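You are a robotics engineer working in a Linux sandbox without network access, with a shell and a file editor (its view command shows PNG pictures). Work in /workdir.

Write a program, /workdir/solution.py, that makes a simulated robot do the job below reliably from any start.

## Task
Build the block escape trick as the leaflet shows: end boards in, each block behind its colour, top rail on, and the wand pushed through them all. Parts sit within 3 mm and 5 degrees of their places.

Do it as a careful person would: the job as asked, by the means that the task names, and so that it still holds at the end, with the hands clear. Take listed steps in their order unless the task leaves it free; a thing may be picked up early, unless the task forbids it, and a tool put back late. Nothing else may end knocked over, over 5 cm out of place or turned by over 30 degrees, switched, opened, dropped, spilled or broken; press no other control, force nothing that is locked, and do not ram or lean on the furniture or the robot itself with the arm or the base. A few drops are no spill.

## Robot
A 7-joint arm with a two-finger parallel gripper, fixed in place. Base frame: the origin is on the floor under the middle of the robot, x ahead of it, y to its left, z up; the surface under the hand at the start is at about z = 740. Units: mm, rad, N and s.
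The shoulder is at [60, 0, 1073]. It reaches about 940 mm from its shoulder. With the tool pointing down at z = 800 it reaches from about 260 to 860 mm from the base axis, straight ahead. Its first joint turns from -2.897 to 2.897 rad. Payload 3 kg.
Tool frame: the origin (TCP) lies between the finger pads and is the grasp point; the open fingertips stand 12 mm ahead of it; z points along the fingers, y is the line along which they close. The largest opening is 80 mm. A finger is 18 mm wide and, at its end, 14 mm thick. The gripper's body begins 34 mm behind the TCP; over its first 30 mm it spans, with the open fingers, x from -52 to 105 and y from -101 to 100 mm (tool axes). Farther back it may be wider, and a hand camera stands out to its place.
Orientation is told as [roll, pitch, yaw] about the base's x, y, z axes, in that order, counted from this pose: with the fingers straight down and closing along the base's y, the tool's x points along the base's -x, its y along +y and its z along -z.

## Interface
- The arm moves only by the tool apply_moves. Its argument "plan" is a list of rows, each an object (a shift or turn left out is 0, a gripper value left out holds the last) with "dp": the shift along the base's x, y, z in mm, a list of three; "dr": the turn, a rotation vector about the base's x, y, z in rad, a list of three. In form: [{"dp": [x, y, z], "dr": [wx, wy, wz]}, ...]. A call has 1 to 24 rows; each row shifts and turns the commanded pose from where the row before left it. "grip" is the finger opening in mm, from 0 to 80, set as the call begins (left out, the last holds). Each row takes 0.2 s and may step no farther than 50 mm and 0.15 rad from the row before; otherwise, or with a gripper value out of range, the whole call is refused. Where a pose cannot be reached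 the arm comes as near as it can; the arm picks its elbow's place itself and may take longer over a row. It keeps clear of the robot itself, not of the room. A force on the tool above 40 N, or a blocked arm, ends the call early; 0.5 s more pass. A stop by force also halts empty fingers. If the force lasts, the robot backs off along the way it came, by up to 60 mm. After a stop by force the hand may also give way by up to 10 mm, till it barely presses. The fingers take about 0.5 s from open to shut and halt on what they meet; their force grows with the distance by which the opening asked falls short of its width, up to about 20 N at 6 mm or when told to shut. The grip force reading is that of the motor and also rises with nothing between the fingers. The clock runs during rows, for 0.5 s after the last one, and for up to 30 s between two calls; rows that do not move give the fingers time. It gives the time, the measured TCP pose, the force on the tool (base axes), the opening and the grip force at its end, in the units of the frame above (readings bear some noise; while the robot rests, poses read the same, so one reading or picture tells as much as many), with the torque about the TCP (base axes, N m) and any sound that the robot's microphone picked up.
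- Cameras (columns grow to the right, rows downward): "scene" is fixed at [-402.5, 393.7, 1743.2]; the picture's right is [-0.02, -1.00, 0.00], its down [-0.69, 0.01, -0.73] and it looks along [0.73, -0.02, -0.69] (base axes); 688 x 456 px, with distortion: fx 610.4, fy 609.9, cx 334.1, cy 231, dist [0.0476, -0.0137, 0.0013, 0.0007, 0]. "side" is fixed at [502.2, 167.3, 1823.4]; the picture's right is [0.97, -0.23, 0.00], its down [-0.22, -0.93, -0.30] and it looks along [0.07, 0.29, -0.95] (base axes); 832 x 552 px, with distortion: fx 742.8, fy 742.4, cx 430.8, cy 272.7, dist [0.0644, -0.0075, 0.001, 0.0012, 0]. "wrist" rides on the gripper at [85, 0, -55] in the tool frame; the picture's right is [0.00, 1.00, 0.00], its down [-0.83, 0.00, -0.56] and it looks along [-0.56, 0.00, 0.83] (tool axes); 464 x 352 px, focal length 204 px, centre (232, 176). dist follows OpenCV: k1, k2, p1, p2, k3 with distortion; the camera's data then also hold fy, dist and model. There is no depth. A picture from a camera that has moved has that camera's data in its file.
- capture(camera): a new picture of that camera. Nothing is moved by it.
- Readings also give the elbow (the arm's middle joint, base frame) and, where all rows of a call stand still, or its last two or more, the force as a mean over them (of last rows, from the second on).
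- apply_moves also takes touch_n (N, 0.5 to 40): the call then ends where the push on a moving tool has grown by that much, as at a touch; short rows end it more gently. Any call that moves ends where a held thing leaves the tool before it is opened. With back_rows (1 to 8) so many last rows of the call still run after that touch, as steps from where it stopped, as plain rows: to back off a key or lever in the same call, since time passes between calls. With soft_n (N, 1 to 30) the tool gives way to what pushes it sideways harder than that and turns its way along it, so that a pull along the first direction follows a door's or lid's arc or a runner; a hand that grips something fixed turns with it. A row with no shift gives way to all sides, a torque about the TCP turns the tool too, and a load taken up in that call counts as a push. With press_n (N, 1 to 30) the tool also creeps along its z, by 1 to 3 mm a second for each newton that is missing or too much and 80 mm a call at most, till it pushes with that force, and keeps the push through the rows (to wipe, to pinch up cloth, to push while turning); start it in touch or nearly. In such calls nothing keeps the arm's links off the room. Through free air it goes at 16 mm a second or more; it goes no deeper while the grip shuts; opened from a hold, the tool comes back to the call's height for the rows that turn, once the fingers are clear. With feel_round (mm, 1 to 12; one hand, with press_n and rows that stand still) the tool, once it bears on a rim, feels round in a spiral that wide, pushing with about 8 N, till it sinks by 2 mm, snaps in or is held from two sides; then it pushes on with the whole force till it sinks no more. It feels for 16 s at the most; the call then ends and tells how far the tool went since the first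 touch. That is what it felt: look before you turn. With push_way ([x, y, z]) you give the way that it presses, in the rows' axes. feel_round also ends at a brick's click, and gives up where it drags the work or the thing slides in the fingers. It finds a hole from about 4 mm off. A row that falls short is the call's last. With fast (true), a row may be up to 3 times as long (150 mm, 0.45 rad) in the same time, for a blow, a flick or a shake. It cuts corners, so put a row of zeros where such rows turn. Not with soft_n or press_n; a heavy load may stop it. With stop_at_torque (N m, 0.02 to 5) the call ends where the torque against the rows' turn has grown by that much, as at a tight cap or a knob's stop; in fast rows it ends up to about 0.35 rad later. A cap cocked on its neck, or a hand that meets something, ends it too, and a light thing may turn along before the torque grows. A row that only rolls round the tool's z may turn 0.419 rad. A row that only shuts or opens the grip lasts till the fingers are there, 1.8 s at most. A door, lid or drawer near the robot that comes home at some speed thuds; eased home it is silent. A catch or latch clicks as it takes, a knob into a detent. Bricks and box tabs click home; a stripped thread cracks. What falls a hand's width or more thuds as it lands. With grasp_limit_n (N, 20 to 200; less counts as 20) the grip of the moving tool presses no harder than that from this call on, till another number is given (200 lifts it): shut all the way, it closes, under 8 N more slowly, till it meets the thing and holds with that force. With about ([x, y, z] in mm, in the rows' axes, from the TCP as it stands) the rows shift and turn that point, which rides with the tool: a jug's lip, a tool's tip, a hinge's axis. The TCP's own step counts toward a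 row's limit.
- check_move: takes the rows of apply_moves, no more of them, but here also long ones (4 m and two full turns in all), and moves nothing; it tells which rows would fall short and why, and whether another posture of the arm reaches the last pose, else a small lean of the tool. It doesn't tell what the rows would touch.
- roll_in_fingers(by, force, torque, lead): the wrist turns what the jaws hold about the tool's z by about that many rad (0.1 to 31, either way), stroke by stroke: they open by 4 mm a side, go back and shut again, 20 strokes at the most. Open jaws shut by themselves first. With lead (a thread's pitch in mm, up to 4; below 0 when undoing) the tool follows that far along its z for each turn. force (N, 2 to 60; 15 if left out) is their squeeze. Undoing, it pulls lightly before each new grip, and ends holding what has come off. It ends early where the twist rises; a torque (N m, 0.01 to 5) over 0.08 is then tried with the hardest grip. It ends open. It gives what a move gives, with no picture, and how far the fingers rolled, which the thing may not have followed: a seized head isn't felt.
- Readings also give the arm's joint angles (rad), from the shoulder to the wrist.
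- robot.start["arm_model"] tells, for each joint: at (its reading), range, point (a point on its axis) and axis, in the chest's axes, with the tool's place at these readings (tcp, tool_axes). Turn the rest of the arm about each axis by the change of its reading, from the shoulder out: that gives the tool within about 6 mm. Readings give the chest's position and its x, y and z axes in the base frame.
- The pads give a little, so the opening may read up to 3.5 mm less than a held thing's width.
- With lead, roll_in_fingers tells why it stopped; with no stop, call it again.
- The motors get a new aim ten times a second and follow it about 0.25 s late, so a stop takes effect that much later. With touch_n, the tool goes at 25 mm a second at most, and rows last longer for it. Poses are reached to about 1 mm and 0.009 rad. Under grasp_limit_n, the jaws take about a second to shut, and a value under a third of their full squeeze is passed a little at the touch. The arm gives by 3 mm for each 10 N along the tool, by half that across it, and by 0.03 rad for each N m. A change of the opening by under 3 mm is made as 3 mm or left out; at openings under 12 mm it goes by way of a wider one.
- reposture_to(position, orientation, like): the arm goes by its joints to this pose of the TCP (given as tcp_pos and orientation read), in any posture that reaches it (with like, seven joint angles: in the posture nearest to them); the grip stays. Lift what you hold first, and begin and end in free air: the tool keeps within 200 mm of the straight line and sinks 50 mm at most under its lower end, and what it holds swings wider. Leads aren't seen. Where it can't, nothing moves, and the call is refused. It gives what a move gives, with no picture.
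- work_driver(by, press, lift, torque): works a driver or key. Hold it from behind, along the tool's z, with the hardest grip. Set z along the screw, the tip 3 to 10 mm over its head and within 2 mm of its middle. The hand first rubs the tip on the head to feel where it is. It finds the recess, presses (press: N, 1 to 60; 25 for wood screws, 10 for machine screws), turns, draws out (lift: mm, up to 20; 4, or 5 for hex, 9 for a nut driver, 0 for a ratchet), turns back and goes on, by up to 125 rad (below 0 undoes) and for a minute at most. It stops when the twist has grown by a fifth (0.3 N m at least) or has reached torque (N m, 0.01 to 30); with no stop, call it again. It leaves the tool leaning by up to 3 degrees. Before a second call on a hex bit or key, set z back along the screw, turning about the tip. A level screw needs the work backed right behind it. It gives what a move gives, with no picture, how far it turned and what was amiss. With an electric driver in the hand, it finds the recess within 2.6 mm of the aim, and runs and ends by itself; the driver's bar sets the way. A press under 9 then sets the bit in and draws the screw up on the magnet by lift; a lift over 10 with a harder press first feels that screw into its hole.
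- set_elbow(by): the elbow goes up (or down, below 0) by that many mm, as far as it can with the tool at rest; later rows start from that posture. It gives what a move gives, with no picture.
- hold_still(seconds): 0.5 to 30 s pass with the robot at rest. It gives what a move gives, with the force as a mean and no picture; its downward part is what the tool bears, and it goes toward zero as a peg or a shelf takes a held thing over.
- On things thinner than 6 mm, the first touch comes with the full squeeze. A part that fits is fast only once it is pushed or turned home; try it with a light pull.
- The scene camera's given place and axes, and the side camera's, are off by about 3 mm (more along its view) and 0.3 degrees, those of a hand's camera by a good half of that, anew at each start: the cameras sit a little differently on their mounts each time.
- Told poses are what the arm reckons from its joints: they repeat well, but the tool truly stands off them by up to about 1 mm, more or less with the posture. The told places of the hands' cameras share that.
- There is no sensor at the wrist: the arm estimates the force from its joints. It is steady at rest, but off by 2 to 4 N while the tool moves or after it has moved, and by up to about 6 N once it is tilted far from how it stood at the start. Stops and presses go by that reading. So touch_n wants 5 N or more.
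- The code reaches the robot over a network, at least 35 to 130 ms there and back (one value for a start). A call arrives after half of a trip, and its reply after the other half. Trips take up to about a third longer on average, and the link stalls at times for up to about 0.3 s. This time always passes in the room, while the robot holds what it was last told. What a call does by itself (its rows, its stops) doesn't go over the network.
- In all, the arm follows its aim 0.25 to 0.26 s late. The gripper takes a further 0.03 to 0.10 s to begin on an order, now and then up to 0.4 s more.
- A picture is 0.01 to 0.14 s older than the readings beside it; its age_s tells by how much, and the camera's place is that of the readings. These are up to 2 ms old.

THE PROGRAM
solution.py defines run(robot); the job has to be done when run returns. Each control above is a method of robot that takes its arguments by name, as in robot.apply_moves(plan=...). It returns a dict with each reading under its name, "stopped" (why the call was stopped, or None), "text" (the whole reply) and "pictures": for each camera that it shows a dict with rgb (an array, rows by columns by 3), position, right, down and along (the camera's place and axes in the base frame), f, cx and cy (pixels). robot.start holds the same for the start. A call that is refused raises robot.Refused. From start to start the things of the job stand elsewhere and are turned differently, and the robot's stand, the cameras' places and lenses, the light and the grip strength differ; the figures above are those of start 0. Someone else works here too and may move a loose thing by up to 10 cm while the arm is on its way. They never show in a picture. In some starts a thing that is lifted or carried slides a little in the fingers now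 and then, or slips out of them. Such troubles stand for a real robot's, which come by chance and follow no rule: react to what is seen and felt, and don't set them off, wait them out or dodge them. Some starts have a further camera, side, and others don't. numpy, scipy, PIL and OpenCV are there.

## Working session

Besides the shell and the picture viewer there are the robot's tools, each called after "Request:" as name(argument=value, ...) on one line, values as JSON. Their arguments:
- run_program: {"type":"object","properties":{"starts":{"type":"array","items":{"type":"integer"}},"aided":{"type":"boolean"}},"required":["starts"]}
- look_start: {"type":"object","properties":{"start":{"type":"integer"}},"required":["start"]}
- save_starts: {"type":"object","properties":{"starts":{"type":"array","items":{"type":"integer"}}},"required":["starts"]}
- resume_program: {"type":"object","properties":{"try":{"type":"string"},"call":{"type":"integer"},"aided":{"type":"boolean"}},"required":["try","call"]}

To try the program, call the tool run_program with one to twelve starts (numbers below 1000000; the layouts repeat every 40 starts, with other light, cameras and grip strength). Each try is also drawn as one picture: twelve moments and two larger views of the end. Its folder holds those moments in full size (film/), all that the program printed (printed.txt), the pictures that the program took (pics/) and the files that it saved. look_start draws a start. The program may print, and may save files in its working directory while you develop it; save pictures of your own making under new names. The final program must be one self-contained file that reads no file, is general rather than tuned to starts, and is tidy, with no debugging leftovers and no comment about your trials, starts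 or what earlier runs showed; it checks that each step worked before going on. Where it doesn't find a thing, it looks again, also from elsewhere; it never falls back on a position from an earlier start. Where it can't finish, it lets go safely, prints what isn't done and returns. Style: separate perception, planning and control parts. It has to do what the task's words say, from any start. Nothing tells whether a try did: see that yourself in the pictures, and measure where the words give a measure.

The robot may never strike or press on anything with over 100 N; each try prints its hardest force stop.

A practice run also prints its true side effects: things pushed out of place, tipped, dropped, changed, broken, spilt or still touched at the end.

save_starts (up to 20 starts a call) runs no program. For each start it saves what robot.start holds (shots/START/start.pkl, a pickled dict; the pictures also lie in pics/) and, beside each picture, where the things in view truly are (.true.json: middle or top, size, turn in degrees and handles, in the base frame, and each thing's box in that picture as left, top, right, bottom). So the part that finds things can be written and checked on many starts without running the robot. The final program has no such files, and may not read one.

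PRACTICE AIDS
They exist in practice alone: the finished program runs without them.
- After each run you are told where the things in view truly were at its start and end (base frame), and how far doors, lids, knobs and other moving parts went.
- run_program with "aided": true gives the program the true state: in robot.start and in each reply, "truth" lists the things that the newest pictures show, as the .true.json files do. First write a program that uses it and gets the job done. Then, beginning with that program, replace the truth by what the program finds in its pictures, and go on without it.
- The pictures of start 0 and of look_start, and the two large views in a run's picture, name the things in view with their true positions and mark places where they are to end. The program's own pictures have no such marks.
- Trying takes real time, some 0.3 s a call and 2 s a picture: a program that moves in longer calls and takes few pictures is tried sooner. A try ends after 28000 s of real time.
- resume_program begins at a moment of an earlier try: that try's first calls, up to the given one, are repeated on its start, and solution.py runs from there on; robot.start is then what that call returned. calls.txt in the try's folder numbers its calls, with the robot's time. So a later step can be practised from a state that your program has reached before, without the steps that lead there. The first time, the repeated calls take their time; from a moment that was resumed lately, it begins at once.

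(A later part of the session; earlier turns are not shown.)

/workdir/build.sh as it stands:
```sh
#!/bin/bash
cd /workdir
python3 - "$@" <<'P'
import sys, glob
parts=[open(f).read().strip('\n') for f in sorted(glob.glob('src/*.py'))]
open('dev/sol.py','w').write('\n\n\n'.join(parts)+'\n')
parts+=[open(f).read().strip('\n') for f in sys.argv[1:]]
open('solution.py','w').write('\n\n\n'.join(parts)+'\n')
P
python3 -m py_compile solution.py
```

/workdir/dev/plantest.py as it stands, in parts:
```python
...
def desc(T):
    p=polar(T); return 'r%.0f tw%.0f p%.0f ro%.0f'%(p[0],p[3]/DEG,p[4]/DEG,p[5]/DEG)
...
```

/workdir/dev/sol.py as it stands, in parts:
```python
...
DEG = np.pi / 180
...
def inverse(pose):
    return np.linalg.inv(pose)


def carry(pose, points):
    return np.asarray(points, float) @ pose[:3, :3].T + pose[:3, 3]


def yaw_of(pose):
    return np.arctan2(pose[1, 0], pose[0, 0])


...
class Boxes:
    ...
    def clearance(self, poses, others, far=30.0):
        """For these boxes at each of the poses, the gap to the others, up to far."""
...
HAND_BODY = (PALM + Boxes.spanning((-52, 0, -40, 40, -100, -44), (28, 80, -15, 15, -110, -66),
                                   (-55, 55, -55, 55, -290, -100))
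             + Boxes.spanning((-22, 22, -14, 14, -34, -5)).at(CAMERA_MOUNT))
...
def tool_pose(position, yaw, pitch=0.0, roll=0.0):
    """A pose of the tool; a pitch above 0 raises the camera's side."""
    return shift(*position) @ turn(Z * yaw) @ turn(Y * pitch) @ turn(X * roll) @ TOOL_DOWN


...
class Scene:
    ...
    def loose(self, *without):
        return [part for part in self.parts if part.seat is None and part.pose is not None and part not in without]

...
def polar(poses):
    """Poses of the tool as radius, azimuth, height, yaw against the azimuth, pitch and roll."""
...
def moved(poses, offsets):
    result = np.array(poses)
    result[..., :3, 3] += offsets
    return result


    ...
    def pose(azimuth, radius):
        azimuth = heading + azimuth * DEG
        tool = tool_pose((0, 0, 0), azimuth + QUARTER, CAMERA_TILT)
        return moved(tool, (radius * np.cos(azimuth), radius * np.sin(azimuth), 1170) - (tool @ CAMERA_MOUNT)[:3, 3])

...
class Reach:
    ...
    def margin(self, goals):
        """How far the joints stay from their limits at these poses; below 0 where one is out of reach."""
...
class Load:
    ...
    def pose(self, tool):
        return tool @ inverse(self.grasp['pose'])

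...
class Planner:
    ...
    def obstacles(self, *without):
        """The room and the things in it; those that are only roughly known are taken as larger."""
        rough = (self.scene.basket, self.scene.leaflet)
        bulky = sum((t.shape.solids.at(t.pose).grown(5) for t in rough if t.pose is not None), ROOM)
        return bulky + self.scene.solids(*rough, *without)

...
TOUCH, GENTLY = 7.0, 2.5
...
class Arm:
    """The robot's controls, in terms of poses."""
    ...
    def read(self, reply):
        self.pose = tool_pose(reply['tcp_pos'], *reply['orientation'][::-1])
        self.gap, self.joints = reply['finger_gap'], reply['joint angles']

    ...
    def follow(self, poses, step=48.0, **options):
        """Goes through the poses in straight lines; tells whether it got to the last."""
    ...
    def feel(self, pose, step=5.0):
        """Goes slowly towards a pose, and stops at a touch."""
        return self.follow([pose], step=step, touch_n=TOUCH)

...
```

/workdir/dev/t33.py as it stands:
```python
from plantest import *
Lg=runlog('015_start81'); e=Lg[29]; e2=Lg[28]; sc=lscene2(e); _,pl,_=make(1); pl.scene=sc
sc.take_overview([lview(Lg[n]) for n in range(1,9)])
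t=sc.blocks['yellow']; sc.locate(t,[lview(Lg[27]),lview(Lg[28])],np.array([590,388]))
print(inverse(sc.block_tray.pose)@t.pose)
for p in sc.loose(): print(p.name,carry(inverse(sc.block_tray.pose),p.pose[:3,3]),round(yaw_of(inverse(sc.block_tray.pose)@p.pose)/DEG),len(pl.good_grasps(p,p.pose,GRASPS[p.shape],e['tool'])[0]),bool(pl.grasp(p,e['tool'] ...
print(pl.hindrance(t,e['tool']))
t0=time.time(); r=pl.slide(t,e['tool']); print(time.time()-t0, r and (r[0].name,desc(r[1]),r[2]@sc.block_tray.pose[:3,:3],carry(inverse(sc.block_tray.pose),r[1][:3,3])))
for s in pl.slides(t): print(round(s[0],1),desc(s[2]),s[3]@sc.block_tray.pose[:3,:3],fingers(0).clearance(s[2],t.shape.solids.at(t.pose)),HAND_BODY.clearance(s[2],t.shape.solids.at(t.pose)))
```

```bash
cd /workdir && cat src/25_scene.py; cat dev/t34.py; cat dev/plantest.py; cat dev/hook.py
```

```text
SEATED = 2.5, 4 * DEG


class Sighting:
    """How much the views speak for a shape at a pose: in all (gain), and for each sample in sight (quality)."""

    def __init__(self, shape, pose, views, blockers, match=0.0):
        (self.gain,), (self.sight,) = rate(shape, pose[None], views, 0.5, blockers=blockers)
        self.pose, self.match, self.quality = pose, match, self.gain / max(self.sight, 15)
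        self.merit = self.quality + self.match

    @staticmethod
    def of(shape, fit, views, blockers):
        """That of a fit or, if the views clearly bear it out better, that of one of its lookalikes."""
        match = fit.match if fit.seen > 15 else 0.0
        sightings = [Sighting(shape, fit.pose @ other, views, blockers, match) for other in shape.lookalikes]
        return max(sightings, key=lambda one: one.gain - 0.2 * one.sight + 2.0 * (one is sightings[0]))

    def beats(self, other, share, lead):
        return self.gain > other.gain + share * abs(other.gain) + lead


def workplace(step):
    """Places on a grid over all that lies ahead of the robot."""
    places = disc(np.zeros(2), 1050, step)
    return places[(np.linalg.norm(places, axis=1) > 400) & (np.abs(np.arctan2(*places.T[::-1]) - 0.5) < 1.5)]


class Thing:
    def __init__(self, name, shape):
        self.name, self.shape = name, shape
        self.pose = self.seat = self.whereabouts = None
        self.views, self.places = [], []

    def lose(self, whereabouts):
        self.pose, self.seat, self.views, self.whereabouts = None, None, [], whereabouts[:2].copy()


class Scene:
    """What is known of the things on the table, and of the camera."""

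    def __init__(self):
        self.plinth = Thing('plinth', PLINTH)
        self.block_tray, self.wand_tray = Thing('block tray', BLOCK_TRAY), Thing('wand tray', WAND_TRAY)
        self.basket, self.leaflet = Thing('basket', BASKET), Thing('leaflet', LEAFLET)
        self.boards = [Thing('end board', BOARD) for _ in range(2)]
        self.blocks = {colour: Thing(colour + ' block', shape) for colour, shape in BLOCKS.items()}
        self.rail, self.wand = Thing('top rail', RAIL), Thing('wand', WAND)
        self.furniture = [self.plinth, self.block_tray, self.wand_tray, self.basket, self.leaflet]
        self.parts = [*self.blocks.values(), *self.boards, self.rail, self.wand]
        self.mount, self.cast = np.eye(4), 1.0
        self.overview, self.dots = [], []

    def solids(self, *without):
        things = [t for t in self.furniture + self.parts if t.pose is not None and t not in without]
        return sum((t.shape.solids.at(t.pose) for t in things), Boxes())

    def blockers(self, *things):
        return self.solids(*things, self.block_tray, self.wand_tray).grown(-0.3)

    def seated(self):
        return [part for part in self.parts if part.seat is not None]

    def vacant(self, part):
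        """Those of a part's places that no other part is in."""
        return [place for place in part.places if all(other.seat is not place for other in self.parts if other is not part)]

    def loose(self, *without):
        return [part for part in self.parts if part.seat is None and part.pose is not None and part not in without]

    def take_overview(self, views):
        self.overview, self.cast = views, colour_cast(views)
        for view in views:
            view.cast = self.cast

    def calibrate(self, views):
        """Finds how the camera truly sits on the hand, from views of the plinth from several sides."""
        pose = self.plinth.pose
        for group, blur, give in ((views + self.overview, 5, 2.5), (views, 2, 1.0)):
            level = upright(*pose[:2, 3], TABLE + PLINTH_TOP, yaw_of(pose))
            fit = Fit(PLINTH, level, group, slack((10, 10, 0.1), (0.05, 0.05, 3)), blur=blur,
                      mount=slack([give] * 3, [0.08 * give] * 3))
            pose = Sighting.of(PLINTH, fit, group, Boxes()).pose
        if fit.match > 0.4:
            self.mount = inverse(views[0].told) @ views[0].pose
            self.plinth.pose, self.plinth.views = pose, views
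        for view in self.overview:
            view.pose = view.told @ self.mount
        return fit.match > 0.4

    def read_dots(self, views):
        """Notes the colours of the plinth's dots, from one end to the other; tells whether each is plain to see."""
        dots = carry(self.plinth.pose, [(x, DOT_Y, PLINTH_TOP) for x in POCKET_X])
        seen = sum(np.array([pick(view.evidence(colour, 1), view.project(dots), cv2.BORDER_CONSTANT) for colour in BLOCKS])
                   for view in views)
        shares = seen[..., 0] / np.maximum(seen[..., 1], 1)
        order = max(itertools.permutations(range(6)), key=lambda rows: shares[rows, range(6)].sum())
        if shares[order, range(6)].min() < 0.2:
            return False
        self.dots = [list(BLOCKS)[row] for row in order]
        self.plinth.shape = plinth_shape(self.dots)
        return True

    def polish(self, thing, pose, views, blockers):
        """Fits a thing that is near this pose. A part may be askew; print on other things may mislead the fit."""
        shape = thing.shape
        level = Sighting.of(shape, Fit(shape, pose, views, RESTING, blockers, blur=2.5), views, blockers)
        if thing in self.parts:
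            other = Sighting.of(shape, Fit(shape, level.pose, views, ASKEW, blockers, blur=4), views, blockers)
        else:
            other = Sighting(shape, pose, views, blockers, level.match)
        return other if other.beats(level, 0.12, 3) else level

    def adopt(self, thing, poses, views, expected=False):
        """Takes the best of these poses for the thing's, if the views bear it out; a pose in its place counts for more."""
        blockers = self.blockers(thing)
        sightings = [self.polish(thing, pose, views, blockers) for pose in poses]
        best = max(sightings, key=lambda one: one.gain * (1.5 if self.seat_of(thing, one.pose) else 1.0))
        tests = best.quality > thing.shape.least, best.merit > (0.66 if thing in self.parts else 0.5)
        if not (any(tests) if expected else all(tests)):
            return False
        thing.pose, thing.views = best.pose, list(views)
        return True

    def locate(self, thing, views, centre=None, radius=140):
        """Searches the views for a thing, round a centre or everywhere, and in its places on the plinth."""
        if thing is self.plinth and self.seated():
            return self.locate_assembly(views, centre, radius)
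        shape = thing.shape
        places = workplace(shape.step) if centre is None else disc(centre, radius, shape.step)
        poses = resting_poses(shape, places, 1.4 * shape.step, shape.rests)
        if thing is self.leaflet:
            poses = poses[(unit(poses[:, :2, 3]) * poses[:, :2, 1]).sum(1) > 0.5]
        if thing in self.parts:
            ground = Ground(self.solids(thing, *self.loose()))
            found = search(shape, ground.settle(shape, poses), shape.step, views, ground)
            found = list(found[shape.solids.clearance(found, self.solids(thing)) > -7][:4])
        else:
            found = list(search(shape, poses, shape.step, views)[:3])
        seats = [place.pose for place in self.vacant(thing)]
        if seats:
            seats = map(self.in_holes, range(-264, 265, 6)) if thing is self.wand else seats
            blockers = self.blockers(thing)
            found.append(max(seats, key=lambda seat: Sighting(shape, seat, views, blockers).gain))
        return bool(found) and self.adopt(thing, found, views)

    def nearby(self, shape, pose, views, blockers, axes=np.eye(3), step=3.0):
        """The best pose within a few steps of this one, in the plane of the first two axes."""
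        moves = np.array(list(itertools.product((0, -1, 1, -2, 2, -3, 3), repeat=3))) * step
        angles = moves[:, 2] / shape.radius * 0.7
        poses = spun(pose[None], moves[:, :2] @ axes[:, :2].T, angles, axes[:, 2])[0]
        return search(shape, poses, step, views, axes=axes, blockers=blockers)[0]

    def track(self, thing, views):
        """Finds a thing again in new views; tells whether it still is about where it was, as far as they show."""
        if thing is self.wand and thing.seat and abs(self.wand_offset()) < 40:
            return self.track_in_holes(views)
        before, earlier, blockers = thing.pose, thing.views[-2:], self.blockers(thing)
        if not self.adopt(thing, [before, self.nearby(thing.shape, before, views, blockers)], views, expected=True):
            return Sighting(thing.shape, before, views, blockers).sight < 20
        if earlier and np.linalg.norm(thing.pose[:3, 3] - before[:3, 3]) < 3:
            self.adopt(thing, [thing.pose], earlier + views, expected=True)
        return True

    def track_in_holes(self, views):
        """Finds how far the wand is in, where little more than its tips may show; tells whether it may be there."""
        blockers, offset = self.blockers(self.wand), self.wand_offset()
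        stiffness = slack((2, 0.7, 0.7), (0.01, 0.2, 0.2), self.plinth.pose[:3, :3])
        slid = max(map(self.in_holes, offset + np.arange(-100, 101, 2)), key=lambda p: Sighting(WAND, p, views, blockers).gain)
        firm, slid = (Sighting.of(WAND, Fit(WAND, start, views, stiffness, blockers), views, blockers)
                      for start in (self.in_holes(offset), slid))
        best = slid if slid.quality > WAND.least and slid.beats(firm, 0.1, 3) else firm
        self.wand.pose = best.pose
        return best.sight < 45 or best.quality > 0.1

    def in_sight(self, thing, view):
        corners = thing.shape.solids.at(thing.pose).corners()
        ahead = carry(inverse(view.pose), corners)[:, 2] > 0
        hidden = (self.blockers(thing) + view.hand).hide(corners + 2 * Z, view.eye)
        return np.mean(ahead & view.frames(view.project(corners)) & ~hidden) > 0.6

    def refresh(self, things, views):
        """Looks near by for those of the things that the views do not show where they are believed to be."""
        for thing in things:
            showing = [view for view in views if thing.pose is not None and self.in_sight(thing, view)]
            if not showing:
                continue
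            shape, earlier, blockers = thing.shape, thing.views, self.blockers(thing)
            old = Sighting(shape, thing.pose, showing, blockers)
            if old.quality < 0.8 * shape.least and self.locate(thing, views, old.pose[:3, 3], 115):
                if Sighting(shape, thing.pose, views, blockers).gain < 1.5 * max(old.gain, 0) + 12:
                    thing.pose, thing.views = old.pose, earlier

    def assembly(self):
        """The plinth and the parts that are seated in it, as one shape."""
        members = [(thing.shape, inverse(self.plinth.pose) @ thing.pose) for thing in [self.plinth] + self.seated()]
        return joined(members, PLINTH.step, least=0.18)

    def over_assembly(self, whole, pose):
        """What may hide the assembly at a pose: other things, and its own members."""
        return self.blockers(self.plinth, *self.seated()) + whole.solids.at(pose).grown(-0.6)

    def sight_assembly(self, whole, pose, views):
        return Sighting(whole, pose, views, self.over_assembly(whole, pose))

    def locate_assembly(self, views, centre, radius):
        whole, blockers = self.assembly(), self.blockers(self.plinth, *self.seated())
        poses = resting_poses(whole, disc(centre, radius, whole.step), 1.4 * whole.step, whole.rests)
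        fits = (Fit(whole, pose, views, RESTING, blockers) for pose in [self.plinth.pose, *search(whole, poses, whole.step, views)[:2]])
        best = max((self.sight_assembly(whole, fit.pose, views) for fit in fits), key=lambda sighting: sighting.gain)
        if best.quality < whole.least or best.gain < 20:
            return False
        self.move_plinth(best.pose)
        return True

    def track_plinth(self, views):
        """Fits the plinth anew, for it may be nudged and the arm errs in each posture; tells whether it may be there."""
        whole, pose = self.assembly(), self.plinth.pose
        fit = Fit(PLINTH, pose, views, slack((1, 1, 0.7), (0.1, 0.1, 0.15)), self.blockers(self.plinth))
        best = self.sight_assembly(whole, fit.pose if fit.match > 0.45 and apart(fit.pose, pose)[0] < 2.5 else pose, views)
        if best.sight > 30 and best.quality < 0.45:
            near = self.nearby(whole, pose, views, self.over_assembly(whole, pose), step=2.5)
            fit = Fit(whole, near, views, slack((2, 2, 0.7), (0.1, 0.1, 0.5)), self.blockers(self.plinth, *self.seated()))
            nudged = self.sight_assembly(whole, fit.pose, views)
            best = nudged if nudged.quality > 0.27 and nudged.beats(best, 0.25, 6) else best
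        self.move_plinth(best.pose)
        return best.sight < 40 or best.quality > 0.2

    def move_plinth(self, pose):
        for part in self.seated():
            part.pose, part.views = pose @ inverse(self.plinth.pose) @ part.pose, []
        self.plinth.pose = pose

    def in_holes(self, offset):
        """The pose of the wand as it lies in the holes, so far off the middle."""
        return self.plinth.pose @ shift(offset, 0, WAND_Z)

    def wand_offset(self):
        return (inverse(self.plinth.pose) @ self.wand.pose)[0, 3]

    def seat_of(self, part, pose):
        """The place that a part is in at this pose, if any; the wand has its place once its tip is in a hole."""
        if part is self.wand and part.places:
            axis = carry(inverse(self.in_holes(0)) @ pose, np.outer(np.linspace(-WAND_END, WAND_END, 50), X))
            inmost = axis[np.abs(axis[:, 0]).argmin()]
            inside = abs(inmost[0]) < SLOT_X and np.hypot(*inmost[1:]) < 7 and abs(unit(axis[-1] - axis[0])[0]) > 0.98
            return part.places[0] if inside else None
        return next((p for p in self.vacant(part) if np.less(part.shape.distance(pose, p.pose), SEATED).all()), None)

    def track_held(self, thing, view):
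        """Finds how a thing sits between the fingers, where it may have slid or swung."""
        shape, axes, blockers = thing.shape, view.tool[:3, :3], self.blockers(thing)
        swings = np.arange(-0.55, 0.56, 3.5 / shape.radius)
        slides = np.insert(disc(np.zeros(2), 20, 4), 1, 0, axis=1)
        moves = spun(np.eye(4)[None], np.repeat(slides, len(swings), axis=0), np.tile(swings, len(slides)), Y)[0]
        far = search(shape, view.tool @ moves @ inverse(view.tool) @ thing.pose, 4.0, [view], axes=axes[:, [2, 0, 1]], blockers=blockers)

        def fitted(start, shifts, turns, blur):
            return Sighting.of(shape, Fit(shape, start, [view], slack(shifts, turns, axes), blockers, blur), [view], blockers)

        options = [(0.0, fitted(thing.pose, (1, 0.4, 0.7), (0.5, 0.7, 0.3), 2)), (0.07, fitted(thing.pose, (3, 0.5, 3), (1, 3, 0.5), 4))]
        options += [(0.17, fitted(start, (3, 0.5, 3), (5, 4, 0.5), 3)) for start in far[:3]]
        _, best = max(options, key=lambda option: option[1].merit - option[0])
        if best.merit < 0.5:
            return False
        thing.pose = best.pose
        return True

    def bare_table(self, places, radius):
        """Which of the places have bare table all round them in the overview."""
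        points = np.insert(places[:, None] + disc(np.zeros(2), radius, radius / 2), 2, TABLE, axis=2)
        seen = sum(pick(view.evidence('oak', 3), view.project(points), cv2.BORDER_CONSTANT) for view in self.overview)
        return (seen[..., 0] > 0.4 * np.maximum(seen[..., 1], 0.5)).all(1)
exec(open('t33.py').read().split('print(inverse')[0])
Tr=sc.block_tray.pose; print(np.unique(carry(inverse(Tr),sc.basket.shape.solids.at(sc.basket.pose).corners()).round(),axis=0))
ob=pl.obstacles(t)
for x in (88,95):
  for pitch in (-30,-15,0,15,30,45):
    for side in (0,1):
        tips=Tr@shift(x,28,16)@turn(Z*np.pi)
        T=tips @ turn(Y * pitch * DEG) @ turn(Z * side * np.pi) @ shift(-9 * (1 - 2 * side), 0, 12) @ TOOL_DOWN
        print(x,pitch,side,desc(T),fingers(0).clearance(T,ob),HAND_BODY.clearance(T,ob),HAND_BODY.clearance(moved(T,70*Z),ob),pl.reach.margin(T[None]))
from vis import *
import time
L=pickle.load(open('/workdir/dev/layouts.pkl','rb'))
def make(s):
    T,st=L[s]; sc=Scene()
    m={'weighted plinth':sc.plinth,'block tray':sc.block_tray,'wand tray':sc.wand_tray,'washing basket':sc.basket,'block escape leaflet':sc.leaflet,'end board0':sc.boards[0],'end board1':sc.boards[1],'top rail':sc.rail,'black wand':sc.wand,**{c+' block':t for c,t in sc.blocks.items()}}
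    for n,t in m.items():
        if n in T: t.pose=T[n].copy()
    home=tool_pose(st['tcp_pos'],*st['orientation'][::-1])
    chest=frame(*st['chest axes'],st['chest position'])
    sc.leaflet.pose[2,3]=TABLE
    sc.bare_table=lambda places,radius: np.ones(len(places),bool)
    return sc,Planner(sc,Reach(st['arm_model'],chest,home)),home
def desc(T):
    p=polar(T); return 'r%.0f tw%.0f p%.0f ro%.0f'%(p[0],p[3]/DEG,p[4]/DEG,p[5]/DEG)
ORDER=['green','red','yellow','purple','orange','blue']
def sim(s,setup=None):
    sc,pl,hand=make(s); out=[]
    sc.dots=ORDER
    steps=assign_places(sc)
    if setup: setup(sc)
    def move(t,hand,direct=True):
        t0=time.process_time()
        g=pl.grasp(t,hand,direct)
        if g is None: return None
        grasp,gap=g; tool=t.pose@grasp['pose']
        p1=pl.path(hand,tool@shift(z=-STANDOFF),gap,None)
        load=Load(t,grasp)
        pp=pl.place(load,t.places) if direct else None; spare=pp is None
        if spare: pp=pl.place(load,[pl.spare_place(t,grasp[None],0)[0]])
        place,goal=pp
        p2=pl.path(moved(tool,45*Z),moved(goal,place.back*place.hover),grasp['width'],load)
        t.pose=place.pose; t.seat=None if spare else place
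        out.append(f"  {t.name:13s} {'SPARE' if spare else ''} w{grasp['width']:.0f} gap{gap:.0f} at{grasp['pose'][:3,3].round()} pick {desc(tool)} place {desc(goal)} {place.local[0,3]:.0f} paths {None if p1 is None else len(p1)} {None if p2 is None else len(p2)} t={time.process_time()-t0:.1f}")
        return goal@shift(z=-STANDOFF)
    for step in steps:
        step=[t for t in step if t.seat is None]
        while step:
            t=step[0] if len(step)==1 else next((t for t in step if pl.grasp(t,hand,indirect=False)),step[0])
            step.remove(t)
            for k in range(4):
                h=move(t,hand)
                if h is None:
                    o=pl.hindrance(t,hand)
                    if o is None: out.append(f'  {t.name}: NO GRASP'); t.seat=t.places[0]; t.pose=t.seat.pose; break
                    out.append('  HINDRANCE '+o.name); h=move(o,hand,False)
                hand=h
                if t.seat: break
            else: out.append('  LOOP '+t.name)
    t=sc.wand; t.pose=moved(t.pose,-2*Z)
    for k in range(5):
        r=pl.stroke(t,hand)
        if r is None: out.append('  wand NO STROKE'); break
        grasp,gap,sh=r; tool=t.pose@grasp['pose']; p1=pl.path(hand,tool@shift(z=-STANDOFF),gap,None)
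        t.pose=moved(t.pose,sh); hand=moved(tool,sh)@shift(z=-STANDOFF); o=(inverse(sc.plinth.pose)@t.pose)[0,3]
        out.append(f"     wand stroke gap{gap:.0f} at{grasp['pose'][:3,3].round()} {desc(tool)} to {o:.0f} path {None if p1 is None else len(p1)}")
        if abs(o)<0.5: break
    return out
if __name__=='__main__':
    for s in map(int,sys.argv[1:]):
        print(s); print('\n'.join(sim(s)),flush=True)
# ---- development hook: logs calls, views and estimates against the truth
import pickle, time, traceback, json
np.set_printoptions(precision=1, suppress=True, linewidth=200)
LOG = dict(views=[], events=[], calls=[])
STATE = dict(truth={}, clock=0.0, n=0, pic=0)
NAMES = {'plinth': 'weighted plinth', 'wand': 'black wand', 'basket': 'washing basket', 'leaflet': 'block escape leaflet'}
LINES = []


def say(*a):
    LINES.append(' '.join(map(str, (f"[{STATE['clock']:.0f}s c{STATE['n']} p{STATE['pic']}]", *a))))


class Proxy:
    def __init__(self, robot):
        self.robot = robot

    def __getattr__(self, name):
        target = getattr(self.robot, name)
        if name in ('start', 'Refused'):
            return target

        def call(**k):
            r = target(**k)
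            STATE['n'] += 1
            STATE['clock'] = r.get('clock', STATE['clock'])
            if name == 'capture':
                STATE['pic'] += 1
                STATE['raw'] = r['pictures']['wrist']
                STATE['truth'] = r.get('truth') or []
            else:
                STATE['reply'] = r
                LOG['calls'].append((STATE['n'], name, k, {q: v for q, v in r.items() if q not in ('pictures', 'truth')}))
                if (r['stopped'] and 'as was asked' not in str(r['stopped']) and 'it sank' not in str(r['stopped'])) or 'out of reach' in r['text']:
                    say('   STOP', r['stopped'], [l[:160] for l in r['text'].split('\n') if 'reach' in l], r['tcp_pos'], r['force'], r['finger_gap'], r['joint angles'])
                heard = [l for l in r['text'].split('\n') if 'sound' in l or 'thud' in l]
                if heard:
                    say('   SOUND', heard)
            return r
        return call


def off_truth(thing):
    ts = [t for t in STATE['truth'] or [] if t['name'] == NAMES.get(thing.name, thing.name)]
    if not ts or thing.pose is None:
        return ''
    t = min(ts, key=lambda t: np.linalg.norm(np.array(t['centre']) - thing.pose[:3, 3]))
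    return f"err {thing.pose[:3, 3] - t['centre']} {wrap(yaw_of(thing.pose) - t.get('yaw', 0) * DEG, np.pi) / DEG:.1f}" + (f" tilt{t['tilt']}" if t.get('tilt', 0) > 2 else '')


def rel(a, b):
    m, s = difference(np.eye(4), inverse(a) @ b)
    return f'{m} {s / DEG}'


def wrap_method(cls, name, after=None, before=None):
    inner = getattr(cls, name)

    def outer(self, *a, **k):
        ctx = before(self, *a, **k) if before else None
        try:
            r = inner(self, *a, **k)
        except Setback as e:
            if not getattr(e, 'told', False):
                say('SETBACK in', name, ':', e, STATE.get('feel') if name in ('insert', 'seize') else ''); e.told = True
            if name == 'insert':
                event('miss', self.load and self.load.thing, place=a[0].pose, goal=a[1], misses=a[0].misses - 1, at=STATE['felt'])
            raise
        if after:
            after(self, r, ctx, *a, **k)
        return r
    setattr(cls, name, outer)


def event(kind, thing, **k):
    LOG['events'].append(dict(kind=kind, pic=STATE['pic'], call=STATE['n'], name=thing and thing.name, pose=thing and thing.pose is not None and thing.pose.copy(), **k))


def qual(sc, t, views):
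    if t.pose is None:
        return ''
    s = Sighting(t.shape, t.pose, views, sc.blockers(t))
    return 'q%.0f/%.2f' % (s.gain, s.quality)


def after_look(b, v, ctx, *a):
    v.n = STATE['pic']
    LOG['views'].append(dict(n=v.n, call=STATE['n'], pic=STATE['raw'], tool=v.tool, gap=b.arm.gap, mount=b.scene.mount, cast=b.scene.cast, truth=STATE['truth'],
                             poses=[(t.name, None if t.pose is None else t.pose.copy(), t.seat is not None) for t in b.scene.furniture + b.scene.parts],
                             load=b.load and (b.load.thing.name, b.load.grasp['pose'].copy())))


def desc(T):
    p = polar(T); return 'r%.0f tw%.0f p%.0f ro%.0f' % (p[0], p[3] / DEG, p[4] / DEG, p[5] / DEG)


def after_feel(a, r, c, pose, step=5):
    if step<5 and not r: say('     touch', rel(pose, a.pose), STATE['reply']['force'])
    STATE['feel'] = f"felt {rel(pose, a.pose)} {STATE['reply']['force']} gap {a.gap}"; STATE['felt'] = a.pose


wrap_method(Builder, 'look', after_look)
wrap_method(Arm, 'feel', after_feel)
wrap_method(Scene, 'locate', lambda sc, r, c, t, views, *a, **k: say('locate', t.name, r, t.pose[:3, 3] if r else '', qual(sc, t, views) if r else '', off_truth(t) if r else ''))
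wrap_method(Scene, 'calibrate', lambda sc, r, c, views: say('calibrate', r, rel(np.eye(4), sc.mount), off_truth(sc.plinth)))
wrap_method(Scene, 'track', lambda sc, r, c, t, v: (event('track', t), say('  track', t.name, r, rel(c, t.pose), qual(sc, t, v), off_truth(t), ('SEAT ' + rel(t.seat.pose, t.shape.nearest(t.pose, t.seat.pose))) if t.seat and t.shape is not WAND else 'OFFSET %.1f' % sc.wand_offset() if t.seat else '')), lambda sc, t, v: t.pose)
wrap_method(Scene, 'track_held', lambda sc, r, c, t, v: (event('held', t), say('  held', t.name, r, rel(c, t.pose), qual(sc, t, [v]), off_truth(t))), lambda sc, t, v: t.pose)
wrap_method(Scene, 'track_plinth', lambda sc, r, c, v: (event('plinth', sc.plinth), say('  plinth', r, rel(c, sc.plinth.pose), 'q%.2f' % sc.sight_assembly(sc.assembly(), sc.plinth.pose, v).quality, off_truth(sc.plinth))), lambda sc, v: sc.plinth.pose)
wrap_method(Builder, 'seize', lambda b, r, c, t, g, gap: say('SEIZE', t.name, f"w{g['width']:.0f} gap{gap:.0f} at", g['pose'][:3, 3], desc(b.arm.pose), 'read', b.arm.gap, 'off', rel(g['pose'], b.load.grasp['pose'])))
wrap_method(Builder, 'insert', lambda b, r, c, place, goal: (event('in', b.load.thing, place=place.pose, goal=goal, misses=place.misses, at=b.arm.pose, spare=not place.anchor), say('INSERT', desc(goal), 'spare' if not place.anchor else 'mouth ' + STATE.get('mouth', ''), 'end', rel(place.pose, b.load.thing.shape.nearest(b.load.pose(b.arm.pose), place.pose)), STATE['reply']['stopped'] and 'touch', STATE['reply']['force'])))
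wrap_method(Arm, 'settle', lambda a, r, c, goal, back, lever: STATE.update(mouth=f"{c[0]} -> {rel(goal, a.pose)} n{STATE['n'] - c[1]}"), lambda a, goal, back, lever: (rel(goal, a.pose), STATE['n']))
wrap_method(Builder, 'hunt', None, lambda b, t: say('HUNT', t.name))
wrap_method(Builder, 'inspect', None, lambda b, t: say('INSPECT'))
wrap_method(Builder, 'push_wand', lambda b, r, c: say('PUSHED to %.1f' % b.scene.wand_offset(), STATE['feel']))
for _n in ('travel', 'move', 'approach', 'present', 'check', 'deliver', 'carry_on', 'calibrate'):
    wrap_method(Builder, _n)
_run = run


def run(robot):
    t0 = time.process_time()
    try:
        _run(Proxy(robot))
        verdict(robot)
    except BaseException:
        say('CRASH', traceback.format_exc())
        raise
    finally:
        say('cpu', round(time.process_time() - t0))
        pickle.dump(LOG, open('log.pkl', 'wb'))
        open('hook.txt', 'w').write('\n'.join(LINES) + '\n')
wrap_method(Arm, 'feel_round', lambda a, r, c, way: say('   EASE', (a.pose - c)[:3, 3], str(STATE['reply']['stopped'])[18:70]), lambda a, way: a.pose)


def verdict(robot):
    T = robot.capture(camera='scene').get('truth') or []
    T += [t for t in STATE['truth'] if not any(t['name'] == u['name'] and np.linalg.norm(np.subtract(t['centre'], u['centre'])) < 5 for u in T)]
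    P = [t for t in T if t['name'] == 'weighted plinth']
    if not P:
        return
    P = upright(*P[0]['centre'], P[0]['yaw'] * DEG)
    goal = {c + ' block': (x, 0, 26) for c, x in zip(['green', 'red', 'yellow', 'purple', 'orange', 'blue'], POCKET_X)}
    goal.update({'top rail': (0, 0, 52), 'black wand': (0, 0, 25), 'end board': (117.5, 0, 31)})
    out = []
    for t in T:
        if t['name'] in goal:
            p = carry(inverse(P), t['centre'])
            d = p - np.array(goal[t['name']]) * ((np.sign(p[0]), 1, 1) if 'board' in t['name'] else 1)
            a = abs(wrap(t['yaw'] * DEG - yaw_of(P), np.pi)) / DEG
            out.append((np.linalg.norm(d), a, t['name'], d))
    w = [o for o in out if 'wand' in o[2]]
    say('VERDICT n', len(out), 'worst %.1f %s' % max((o[0], o[2]) for o in out), 'yaw %.0f' % max(o[1] for o in out), 'wand', w and w[0][3])
```

```bash
cd /workdir && ls runs | tail -12; cat dev/t33.py; tail -25 runs/015_start81/hook.txt | cut -c1-200; cat dev/summ.py | head -40
```

```text
014_start14
014_start22
014_start23
014_start45
015_start106
015_start108
015_start115
015_start117
015_start80
015_start81
015_start89
015_start91
from plantest import *
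Lg=runlog('015_start81'); e=Lg[29]; e2=Lg[28]; sc=lscene2(e); _,pl,_=make(1); pl.scene=sc
sc.take_overview([lview(Lg[n]) for n in range(1,9)])
t=sc.blocks['yellow']; sc.locate(t,[lview(Lg[27]),lview(Lg[28])],np.array([590,388]))
print(inverse(sc.block_tray.pose)@t.pose)
for p in sc.loose(): print(p.name,carry(inverse(sc.block_tray.pose),p.pose[:3,3]),round(yaw_of(inverse(sc.block_tray.pose)@p.pose)/DEG),len(pl.good_grasps(p,p.pose,GRASPS[p.shape],e['tool'])[0]),bool(pl.grasp(p,e['tool'],indirect=False)),bool(pl.grasp(p,e['tool'],direct=False)))
print(pl.hindrance(t,e['tool']))
t0=time.time(); r=pl.slide(t,e['tool']); print(time.time()-t0, r and (r[0].name,desc(r[1]),r[2]@sc.block_tray.pose[:3,:3],carry(inverse(sc.block_tray.pose),r[1][:3,3])))
for s in pl.slides(t): print(round(s[0],1),desc(s[2]),s[3]@sc.block_tray.pose[:3,:3],fingers(0).clearance(s[2],t.shape.solids.at(t.pose)),HAND_BODY.clearance(s[2],t.shape.solids.at(t.pose)))
[207s c113 p40] locate yellow block True [589.9 387.9 763.1] q133/0.51 err [-0.1 -0.1  1.1] 48.3 tilt90
[207s c113 p40] SETBACK in carry_on : there is no way to take hold of the yellow block 
[207s c113 p40] HUNT yellow block
[215s c117 p42] locate yellow block True [589.8 387.9 762.7] q133/0.51 err [-0.2 -0.1  0.7] 50.5 tilt90
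[215s c117 p42] SETBACK in carry_on : there is no way to take hold of the yellow block 
[215s c117 p42] HUNT yellow block
[222s c121 p44] locate yellow block True [590.  388.  762.7] q135/0.52 err [ 0.  -0.   0.7] 58.0 tilt90
[222s c121 p44] SETBACK in carry_on : there is no way to take hold of the yellow block 
[222s c121 p44] HUNT yellow block
[229s c125 p46] locate yellow block True [589.8 387.9 762.9] q134/0.52 err [-0.2 -0.1  0.9] 61.5 tilt90
[229s c125 p46] SETBACK in carry_on : there is no way to take hold of the yellow block 
[229s c125 p46] HUNT yellow block
[237s c129 p48] locate yellow block True [589.7 387.9 762.8] q133/0.51 err [-0.3 -0.1  0.8] 63.1 tilt90
[237s c129 p48] SETBACK in carry_on : there is no way to take hold of the yellow block 
[237s c129 p48] HUNT yellow block
[244s c133 p50] locate yellow block True [589.8 388.2 762.6] q134/0.51 err [-0.2  0.2  0.6] 60.2 tilt90
[244s c133 p50] SETBACK in carry_on : there is no way to take hold of the yellow block 
[244s c133 p50] HUNT yellow block
[251s c137 p52] locate yellow block True [589.7 387.9 763. ] q137/0.52 err [-0.3 -0.1  1. ] 52.4 tilt90
[251s c137 p52] SETBACK in carry_on : there is no way to take hold of the yellow block 
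[251s c137 p52] HUNT yellow block
[259s c141 p54] locate yellow block True [589.8 387.9 763. ] q135/0.52 err [-0.2 -0.1  1. ] 43.1 tilt90
[259s c141 p54] SETBACK in carry_on : there is no way to take hold of the yellow block 
[259s c141 p54] VERDICT n 10 worst 491.9 green block yaw 77 wand [-100.1 -202.3  -18. ]
[259s c141 p54] cpu 55
import sys,glob,re
for d in sorted(glob.glob(f'/workdir/runs/{sys.argv[1]}*')):
    try: L=open(d+'/hook.txt').read().split('\n')
    except Exception: print(d,'no log'); continue
    print('==',d.split('/')[-1],L[-2], open(d+'/printed.txt').read().strip()[-200:])
    for i,l in enumerate(L):
        if re.search(r'SETBACK|STOP|CRASH|False|spare|SOUND|Error|VERDICT|EASE|HUNT',l): print('  ',re.sub(r' +',' ',l)[:int(sys.argv[2]) if len(sys.argv)>2 else 170])
```

```bash
cd /workdir/dev && cat > t35.py <<'E'
exec(open('t33.py').read().split('print(inverse')[0])
print(sc.block_tray.pose, sc.basket.pose)
for p in sc.loose(): print(p.name,p.pose[:3,3],carry(inverse(sc.block_tray.pose),p.pose[:3,3]),round(yaw_of(p.pose)/DEG))
ob=pl.obstacles(t)
for yaw in range(-180,180,15):
    T=tool_pose((590,388,790),yaw*DEG)
    print(yaw,desc(T),HAND_BODY.clearance(T,ob),pl.reach.margin(T[None]))
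E
python3 t35.py; tail -5 ../runs/015_start81/calls.txt | cut -c1-250; sed -n 113,114p ../runs/015_start81/calls.txt | cut -c1-250
```

```text
[[  0.14  -0.99   0.   608.94]
 [  0.99   0.14  -0.   322.64]
 [  0.     0.     1.   739.9 ]
 [  0.     0.     0.     1.  ]] [[ -1.     0.     0.   651.87]
 [ -0.    -1.     0.   580.6 ]
 [  0.     0.     1.   739.88]
 [  0.     0.     0.     1.  ]]
yellow block [589.91 388.01 763.07] [62.05 28.2  22.96] -8
red block [535.04 266.56 761.94] [-65.98  65.2   22.09] 88
green block [607.87 322.46 762.45] [-0.27  1.08 22.55] 77
blue block [557.71 316.71 762.17] [-13.11  49.9   22.21] -91
orange block [598.44 257.31 761.98] [-66.1    1.12  22.25] -8
purple block [554.26 396.85 762.51] [65.72 64.74 22.31] 81
top rail [ 747.49 -239.2   760.39] [-536.3  -217.15   22.29] 90
wand [ 691.91 -238.95  761.54] [-543.98 -162.1    23.36] 90
-180 r657 tw144 p-0 ro0 [-8.56] [0.55]
-165 r657 tw159 p-0 ro0 [-12.29] [0.55]
-150 r657 tw174 p-0 ro0 [-9.02] [0.55]
-135 r657 tw189 p-0 ro0 [-4.69] [0.35]
-120 r657 tw204 p-0 ro0 [-18.59] [0.09]
-105 r657 tw219 p-0 ro0 [-24.91] [-0.17]
-90 r657 tw-126 p-0 ro0 [-23.23] [-0.13]
-75 r657 tw-111 p-0 ro0 [-24.95] [0.13]
-60 r657 tw-96 p-0 ro0 [-18.77] [0.4]
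-45 r657 tw-81 p-0 ro0 [-5.] [0.54]
-30 r657 tw-66 p-0 ro0 [-8.9] [0.54]
-15 r657 tw-51 p-0 ro0 [-12.3] [0.54]
0 r657 tw-36 p-0 ro0 [-8.56] [0.54]
15 r657 tw-21 p-0 ro0 [-12.29] [0.55]
30 r657 tw-6 p-0 ro0 [-9.02] [0.55]
45 r657 tw9 p-0 ro0 [-3.96] [0.55]
60 r657 tw24 p-0 ro0 [-2.41] [0.55]
75 r657 tw39 p-0 ro0 [11.87] [0.55]
90 r657 tw54 p-0 ro0 [20.42] [0.55]
105 r657 tw69 p-0 ro0 [11.99] [0.55]
120 r657 tw84 p-0 ro0 [-2.07] [0.55]
135 r657 tw99 p-0 ro0 [-3.96] [0.55]
150 r657 tw114 p-0 ro0 [-8.9] [0.55]
165 r657 tw129 p-0 ro0 [-12.3] [0.55]
138 255.6 s apply_moves
139 255.7 s capture
140 258.8 s apply_moves
141 258.8 s capture
142 260.0 s capture
113 207.3 s capture
114 211.5 s apply_moves
```

```bash
cd /workdir && cat > dev/exp_drag.py <<'E'
def run(robot):
    np.set_printoptions(precision=1, suppress=True)
    r = robot.apply_moves(plan=[{'dp':[0,0,0]}])
    class R: pass
    arm = Arm.__new__(Arm); arm.robot = robot; arm.read(r); arm.aim = arm.pose
    def truth(tag):
        T = robot.capture(camera='scene').get('truth') or []
        print(tag, [(t['name'][:6], t['centre'], t.get('yaw'), t.get('tilt')) for t in T if t['name'] in ('yellow block', 'purple block', 'block tray')])
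        return [np.array(t['centre']) for t in T if t['name'] == 'yellow block']
    print(arm.pose[:3,3], polar(arm.pose))
    arm.follow([moved(arm.aim, (1000-arm.aim[2,3])*Z)])
    p = np.array([590, 388, 790.])
    for k, (way, opts) in enumerate([((30, -4, 0), {}), ((0, -20, 0), dict(press_n=4)), ((-20, 10, 0), {})]):
        T = tool_pose(p, 90*DEG)
        arm.follow([moved(T, (arm.aim[2,3]-790)*Z), moved(T, 25*Z)], grip=0.0)
        ok = arm.feel(moved(T, -4*Z), step=GENTLY)
        print('down', ok, arm.pose[:3,3], robot.hold_still(seconds=0.5)['force'])
        ok = arm.follow([moved(arm.aim, np.array(way, float))], step=4.0, **opts)
        print('drag', ok, arm.pose[:3,3], robot.hold_still(seconds=0.5)['force'])
        arm.aim = arm.pose
        arm.follow([moved(arm.aim, 70*Z)], step=20)
        robot.capture(camera='wrist')
        arm.follow([moved(arm.aim, (-60,-150,60))])
        c = truth(k)
        if c: p[:2] = c[0][:2]
        else: p += way
E
./build.sh dev/exp_drag.py
```

```text
(no output)
```

Request:
resume_program(try="015_start81", call=141, aided=true)

```text
start 81: the program ran to its end; ended at 297 s after 29 calls; force stops 0; side effects: none; picture: runs/016_start81/film.png
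truly, at the start (base frame, mm): weighted plinth middle [539.0, -74.0, 755.0], turned 69.0 degrees; green block middle [608.0, 323.0, 762.0], turned -103.0 degrees; red block middle [535.0, 267.0, 762.0], turned -92.0 degrees; yellow block middle [618.0, 388.0, 762.0], turned 178.0 degrees; purple block middle [554.0, 397.0, 762.0], turned -98.0 degrees; orange block middle [599.0, 258.0, 762.0], turned -8.0 degrees; blue block middle [558.0, 317.0, 762.0], turned -91.0 degrees; end board middle [680.0, 353.0, 774.0], turned -98.0 degrees; end board middle [669.0, 274.0, 774.0], turned -98.0 degrees; top rail middle [742.0, -240.0, 762.0], turned -90.0 degrees; black wand middle [692.0, -240.0, 762.0], turned -90.0 degrees; wand tray middle [720.0, -240.0, 751.0], turned -90.0 degrees
truly, at the end (base frame, mm): weighted plinth middle [539.0, -74.0, 755.0], turned 69.0 degrees; green block middle [608.0, 323.0, 762.0], turned -103.0 degrees; red block middle [535.0, 267.0, 762.0], turned -92.0 degrees; yellow block middle [594.0, 371.0, 762.0], turned -179.0 degrees; purple block middle [553.0, 398.0, 762.0], turned -98.0 degrees; orange block middle [599.0, 258.0, 762.0], turned -8.0 degrees; blue block middle [558.0, 317.0, 762.0], turned -91.0 degrees; end board middle [582.0, 35.0, 786.0], turned -111.0 degrees; end board middle [497.0, -184.0, 786.0], turned -111.0 degrees; top rail middle [742.0, -240.0, 762.0], turned -90.0 degrees; black wand middle [692.0, -240.0, 762.0], turned -90.0 degrees; block tray middle [610.0, 323.0, 746.0], turned -98.0 degrees; red t-shirt middle [644.0, 577.0, 790.0], its own corners (two of the hem, then the upper outer ends) [[601.0, 478.0, 746.0], [619.0, 510.0, 745.0], [684.0, 480.0, 774.0], [669.0, 480.0, 748.0]], the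 middle of its top edge [666.0, 635.0, 823.0], 12% lying open; block escape leaflet middle [898.0, 113.0, 873.0], turned -89.0 degrees; washing basket middle [650.0, 580.0, 782.0], turned -180.0 degrees
[608.6 371.3 885.3] [662.4   0.6 885.3   1.8  -0.2   0. ]
down False [590.4 388.3 791.4] [-0.3, 1.0, 1.3]
drag True [620.1 384.4 791.7] [-0.9, 1.7, 2.1]
0 [('yellow', [595.0, 387.0, 762.0], 175.0, 90), ('purple', [553.0, 398.0, 762.0], -98.0, 0), ('block ', [610.0, 323.0, 746.0], -98.0, 0)]
down False [595.9 387.1 791.3] [-0.4, -1.3, 0.9]
drag True [595.5 367.9 791.3] [-1.8, 1.2, 5.4]
1 [('yellow', [596.0, 370.0, 762.0], -177.0, 90), ('purple', [553.0, 397.0, 762.0], -98.0, 0), ('block ', [610.0, 323.0, 746.0], -98.0, 0)]
down False [595.9 368.7 791.1] [-2.1, -0.1, 0.6]
drag True [575.9 379.3 791.2] [0.4, 0.8, 1.8]
2 [('yellow', [594.0, 371.0, 762.0], -179.0, 90), ('purple', [553.0, 398.0, 762.0], -98.0, 0), ('block ', [610.0, 323.0, 746.0], -98.0, 0)]
```

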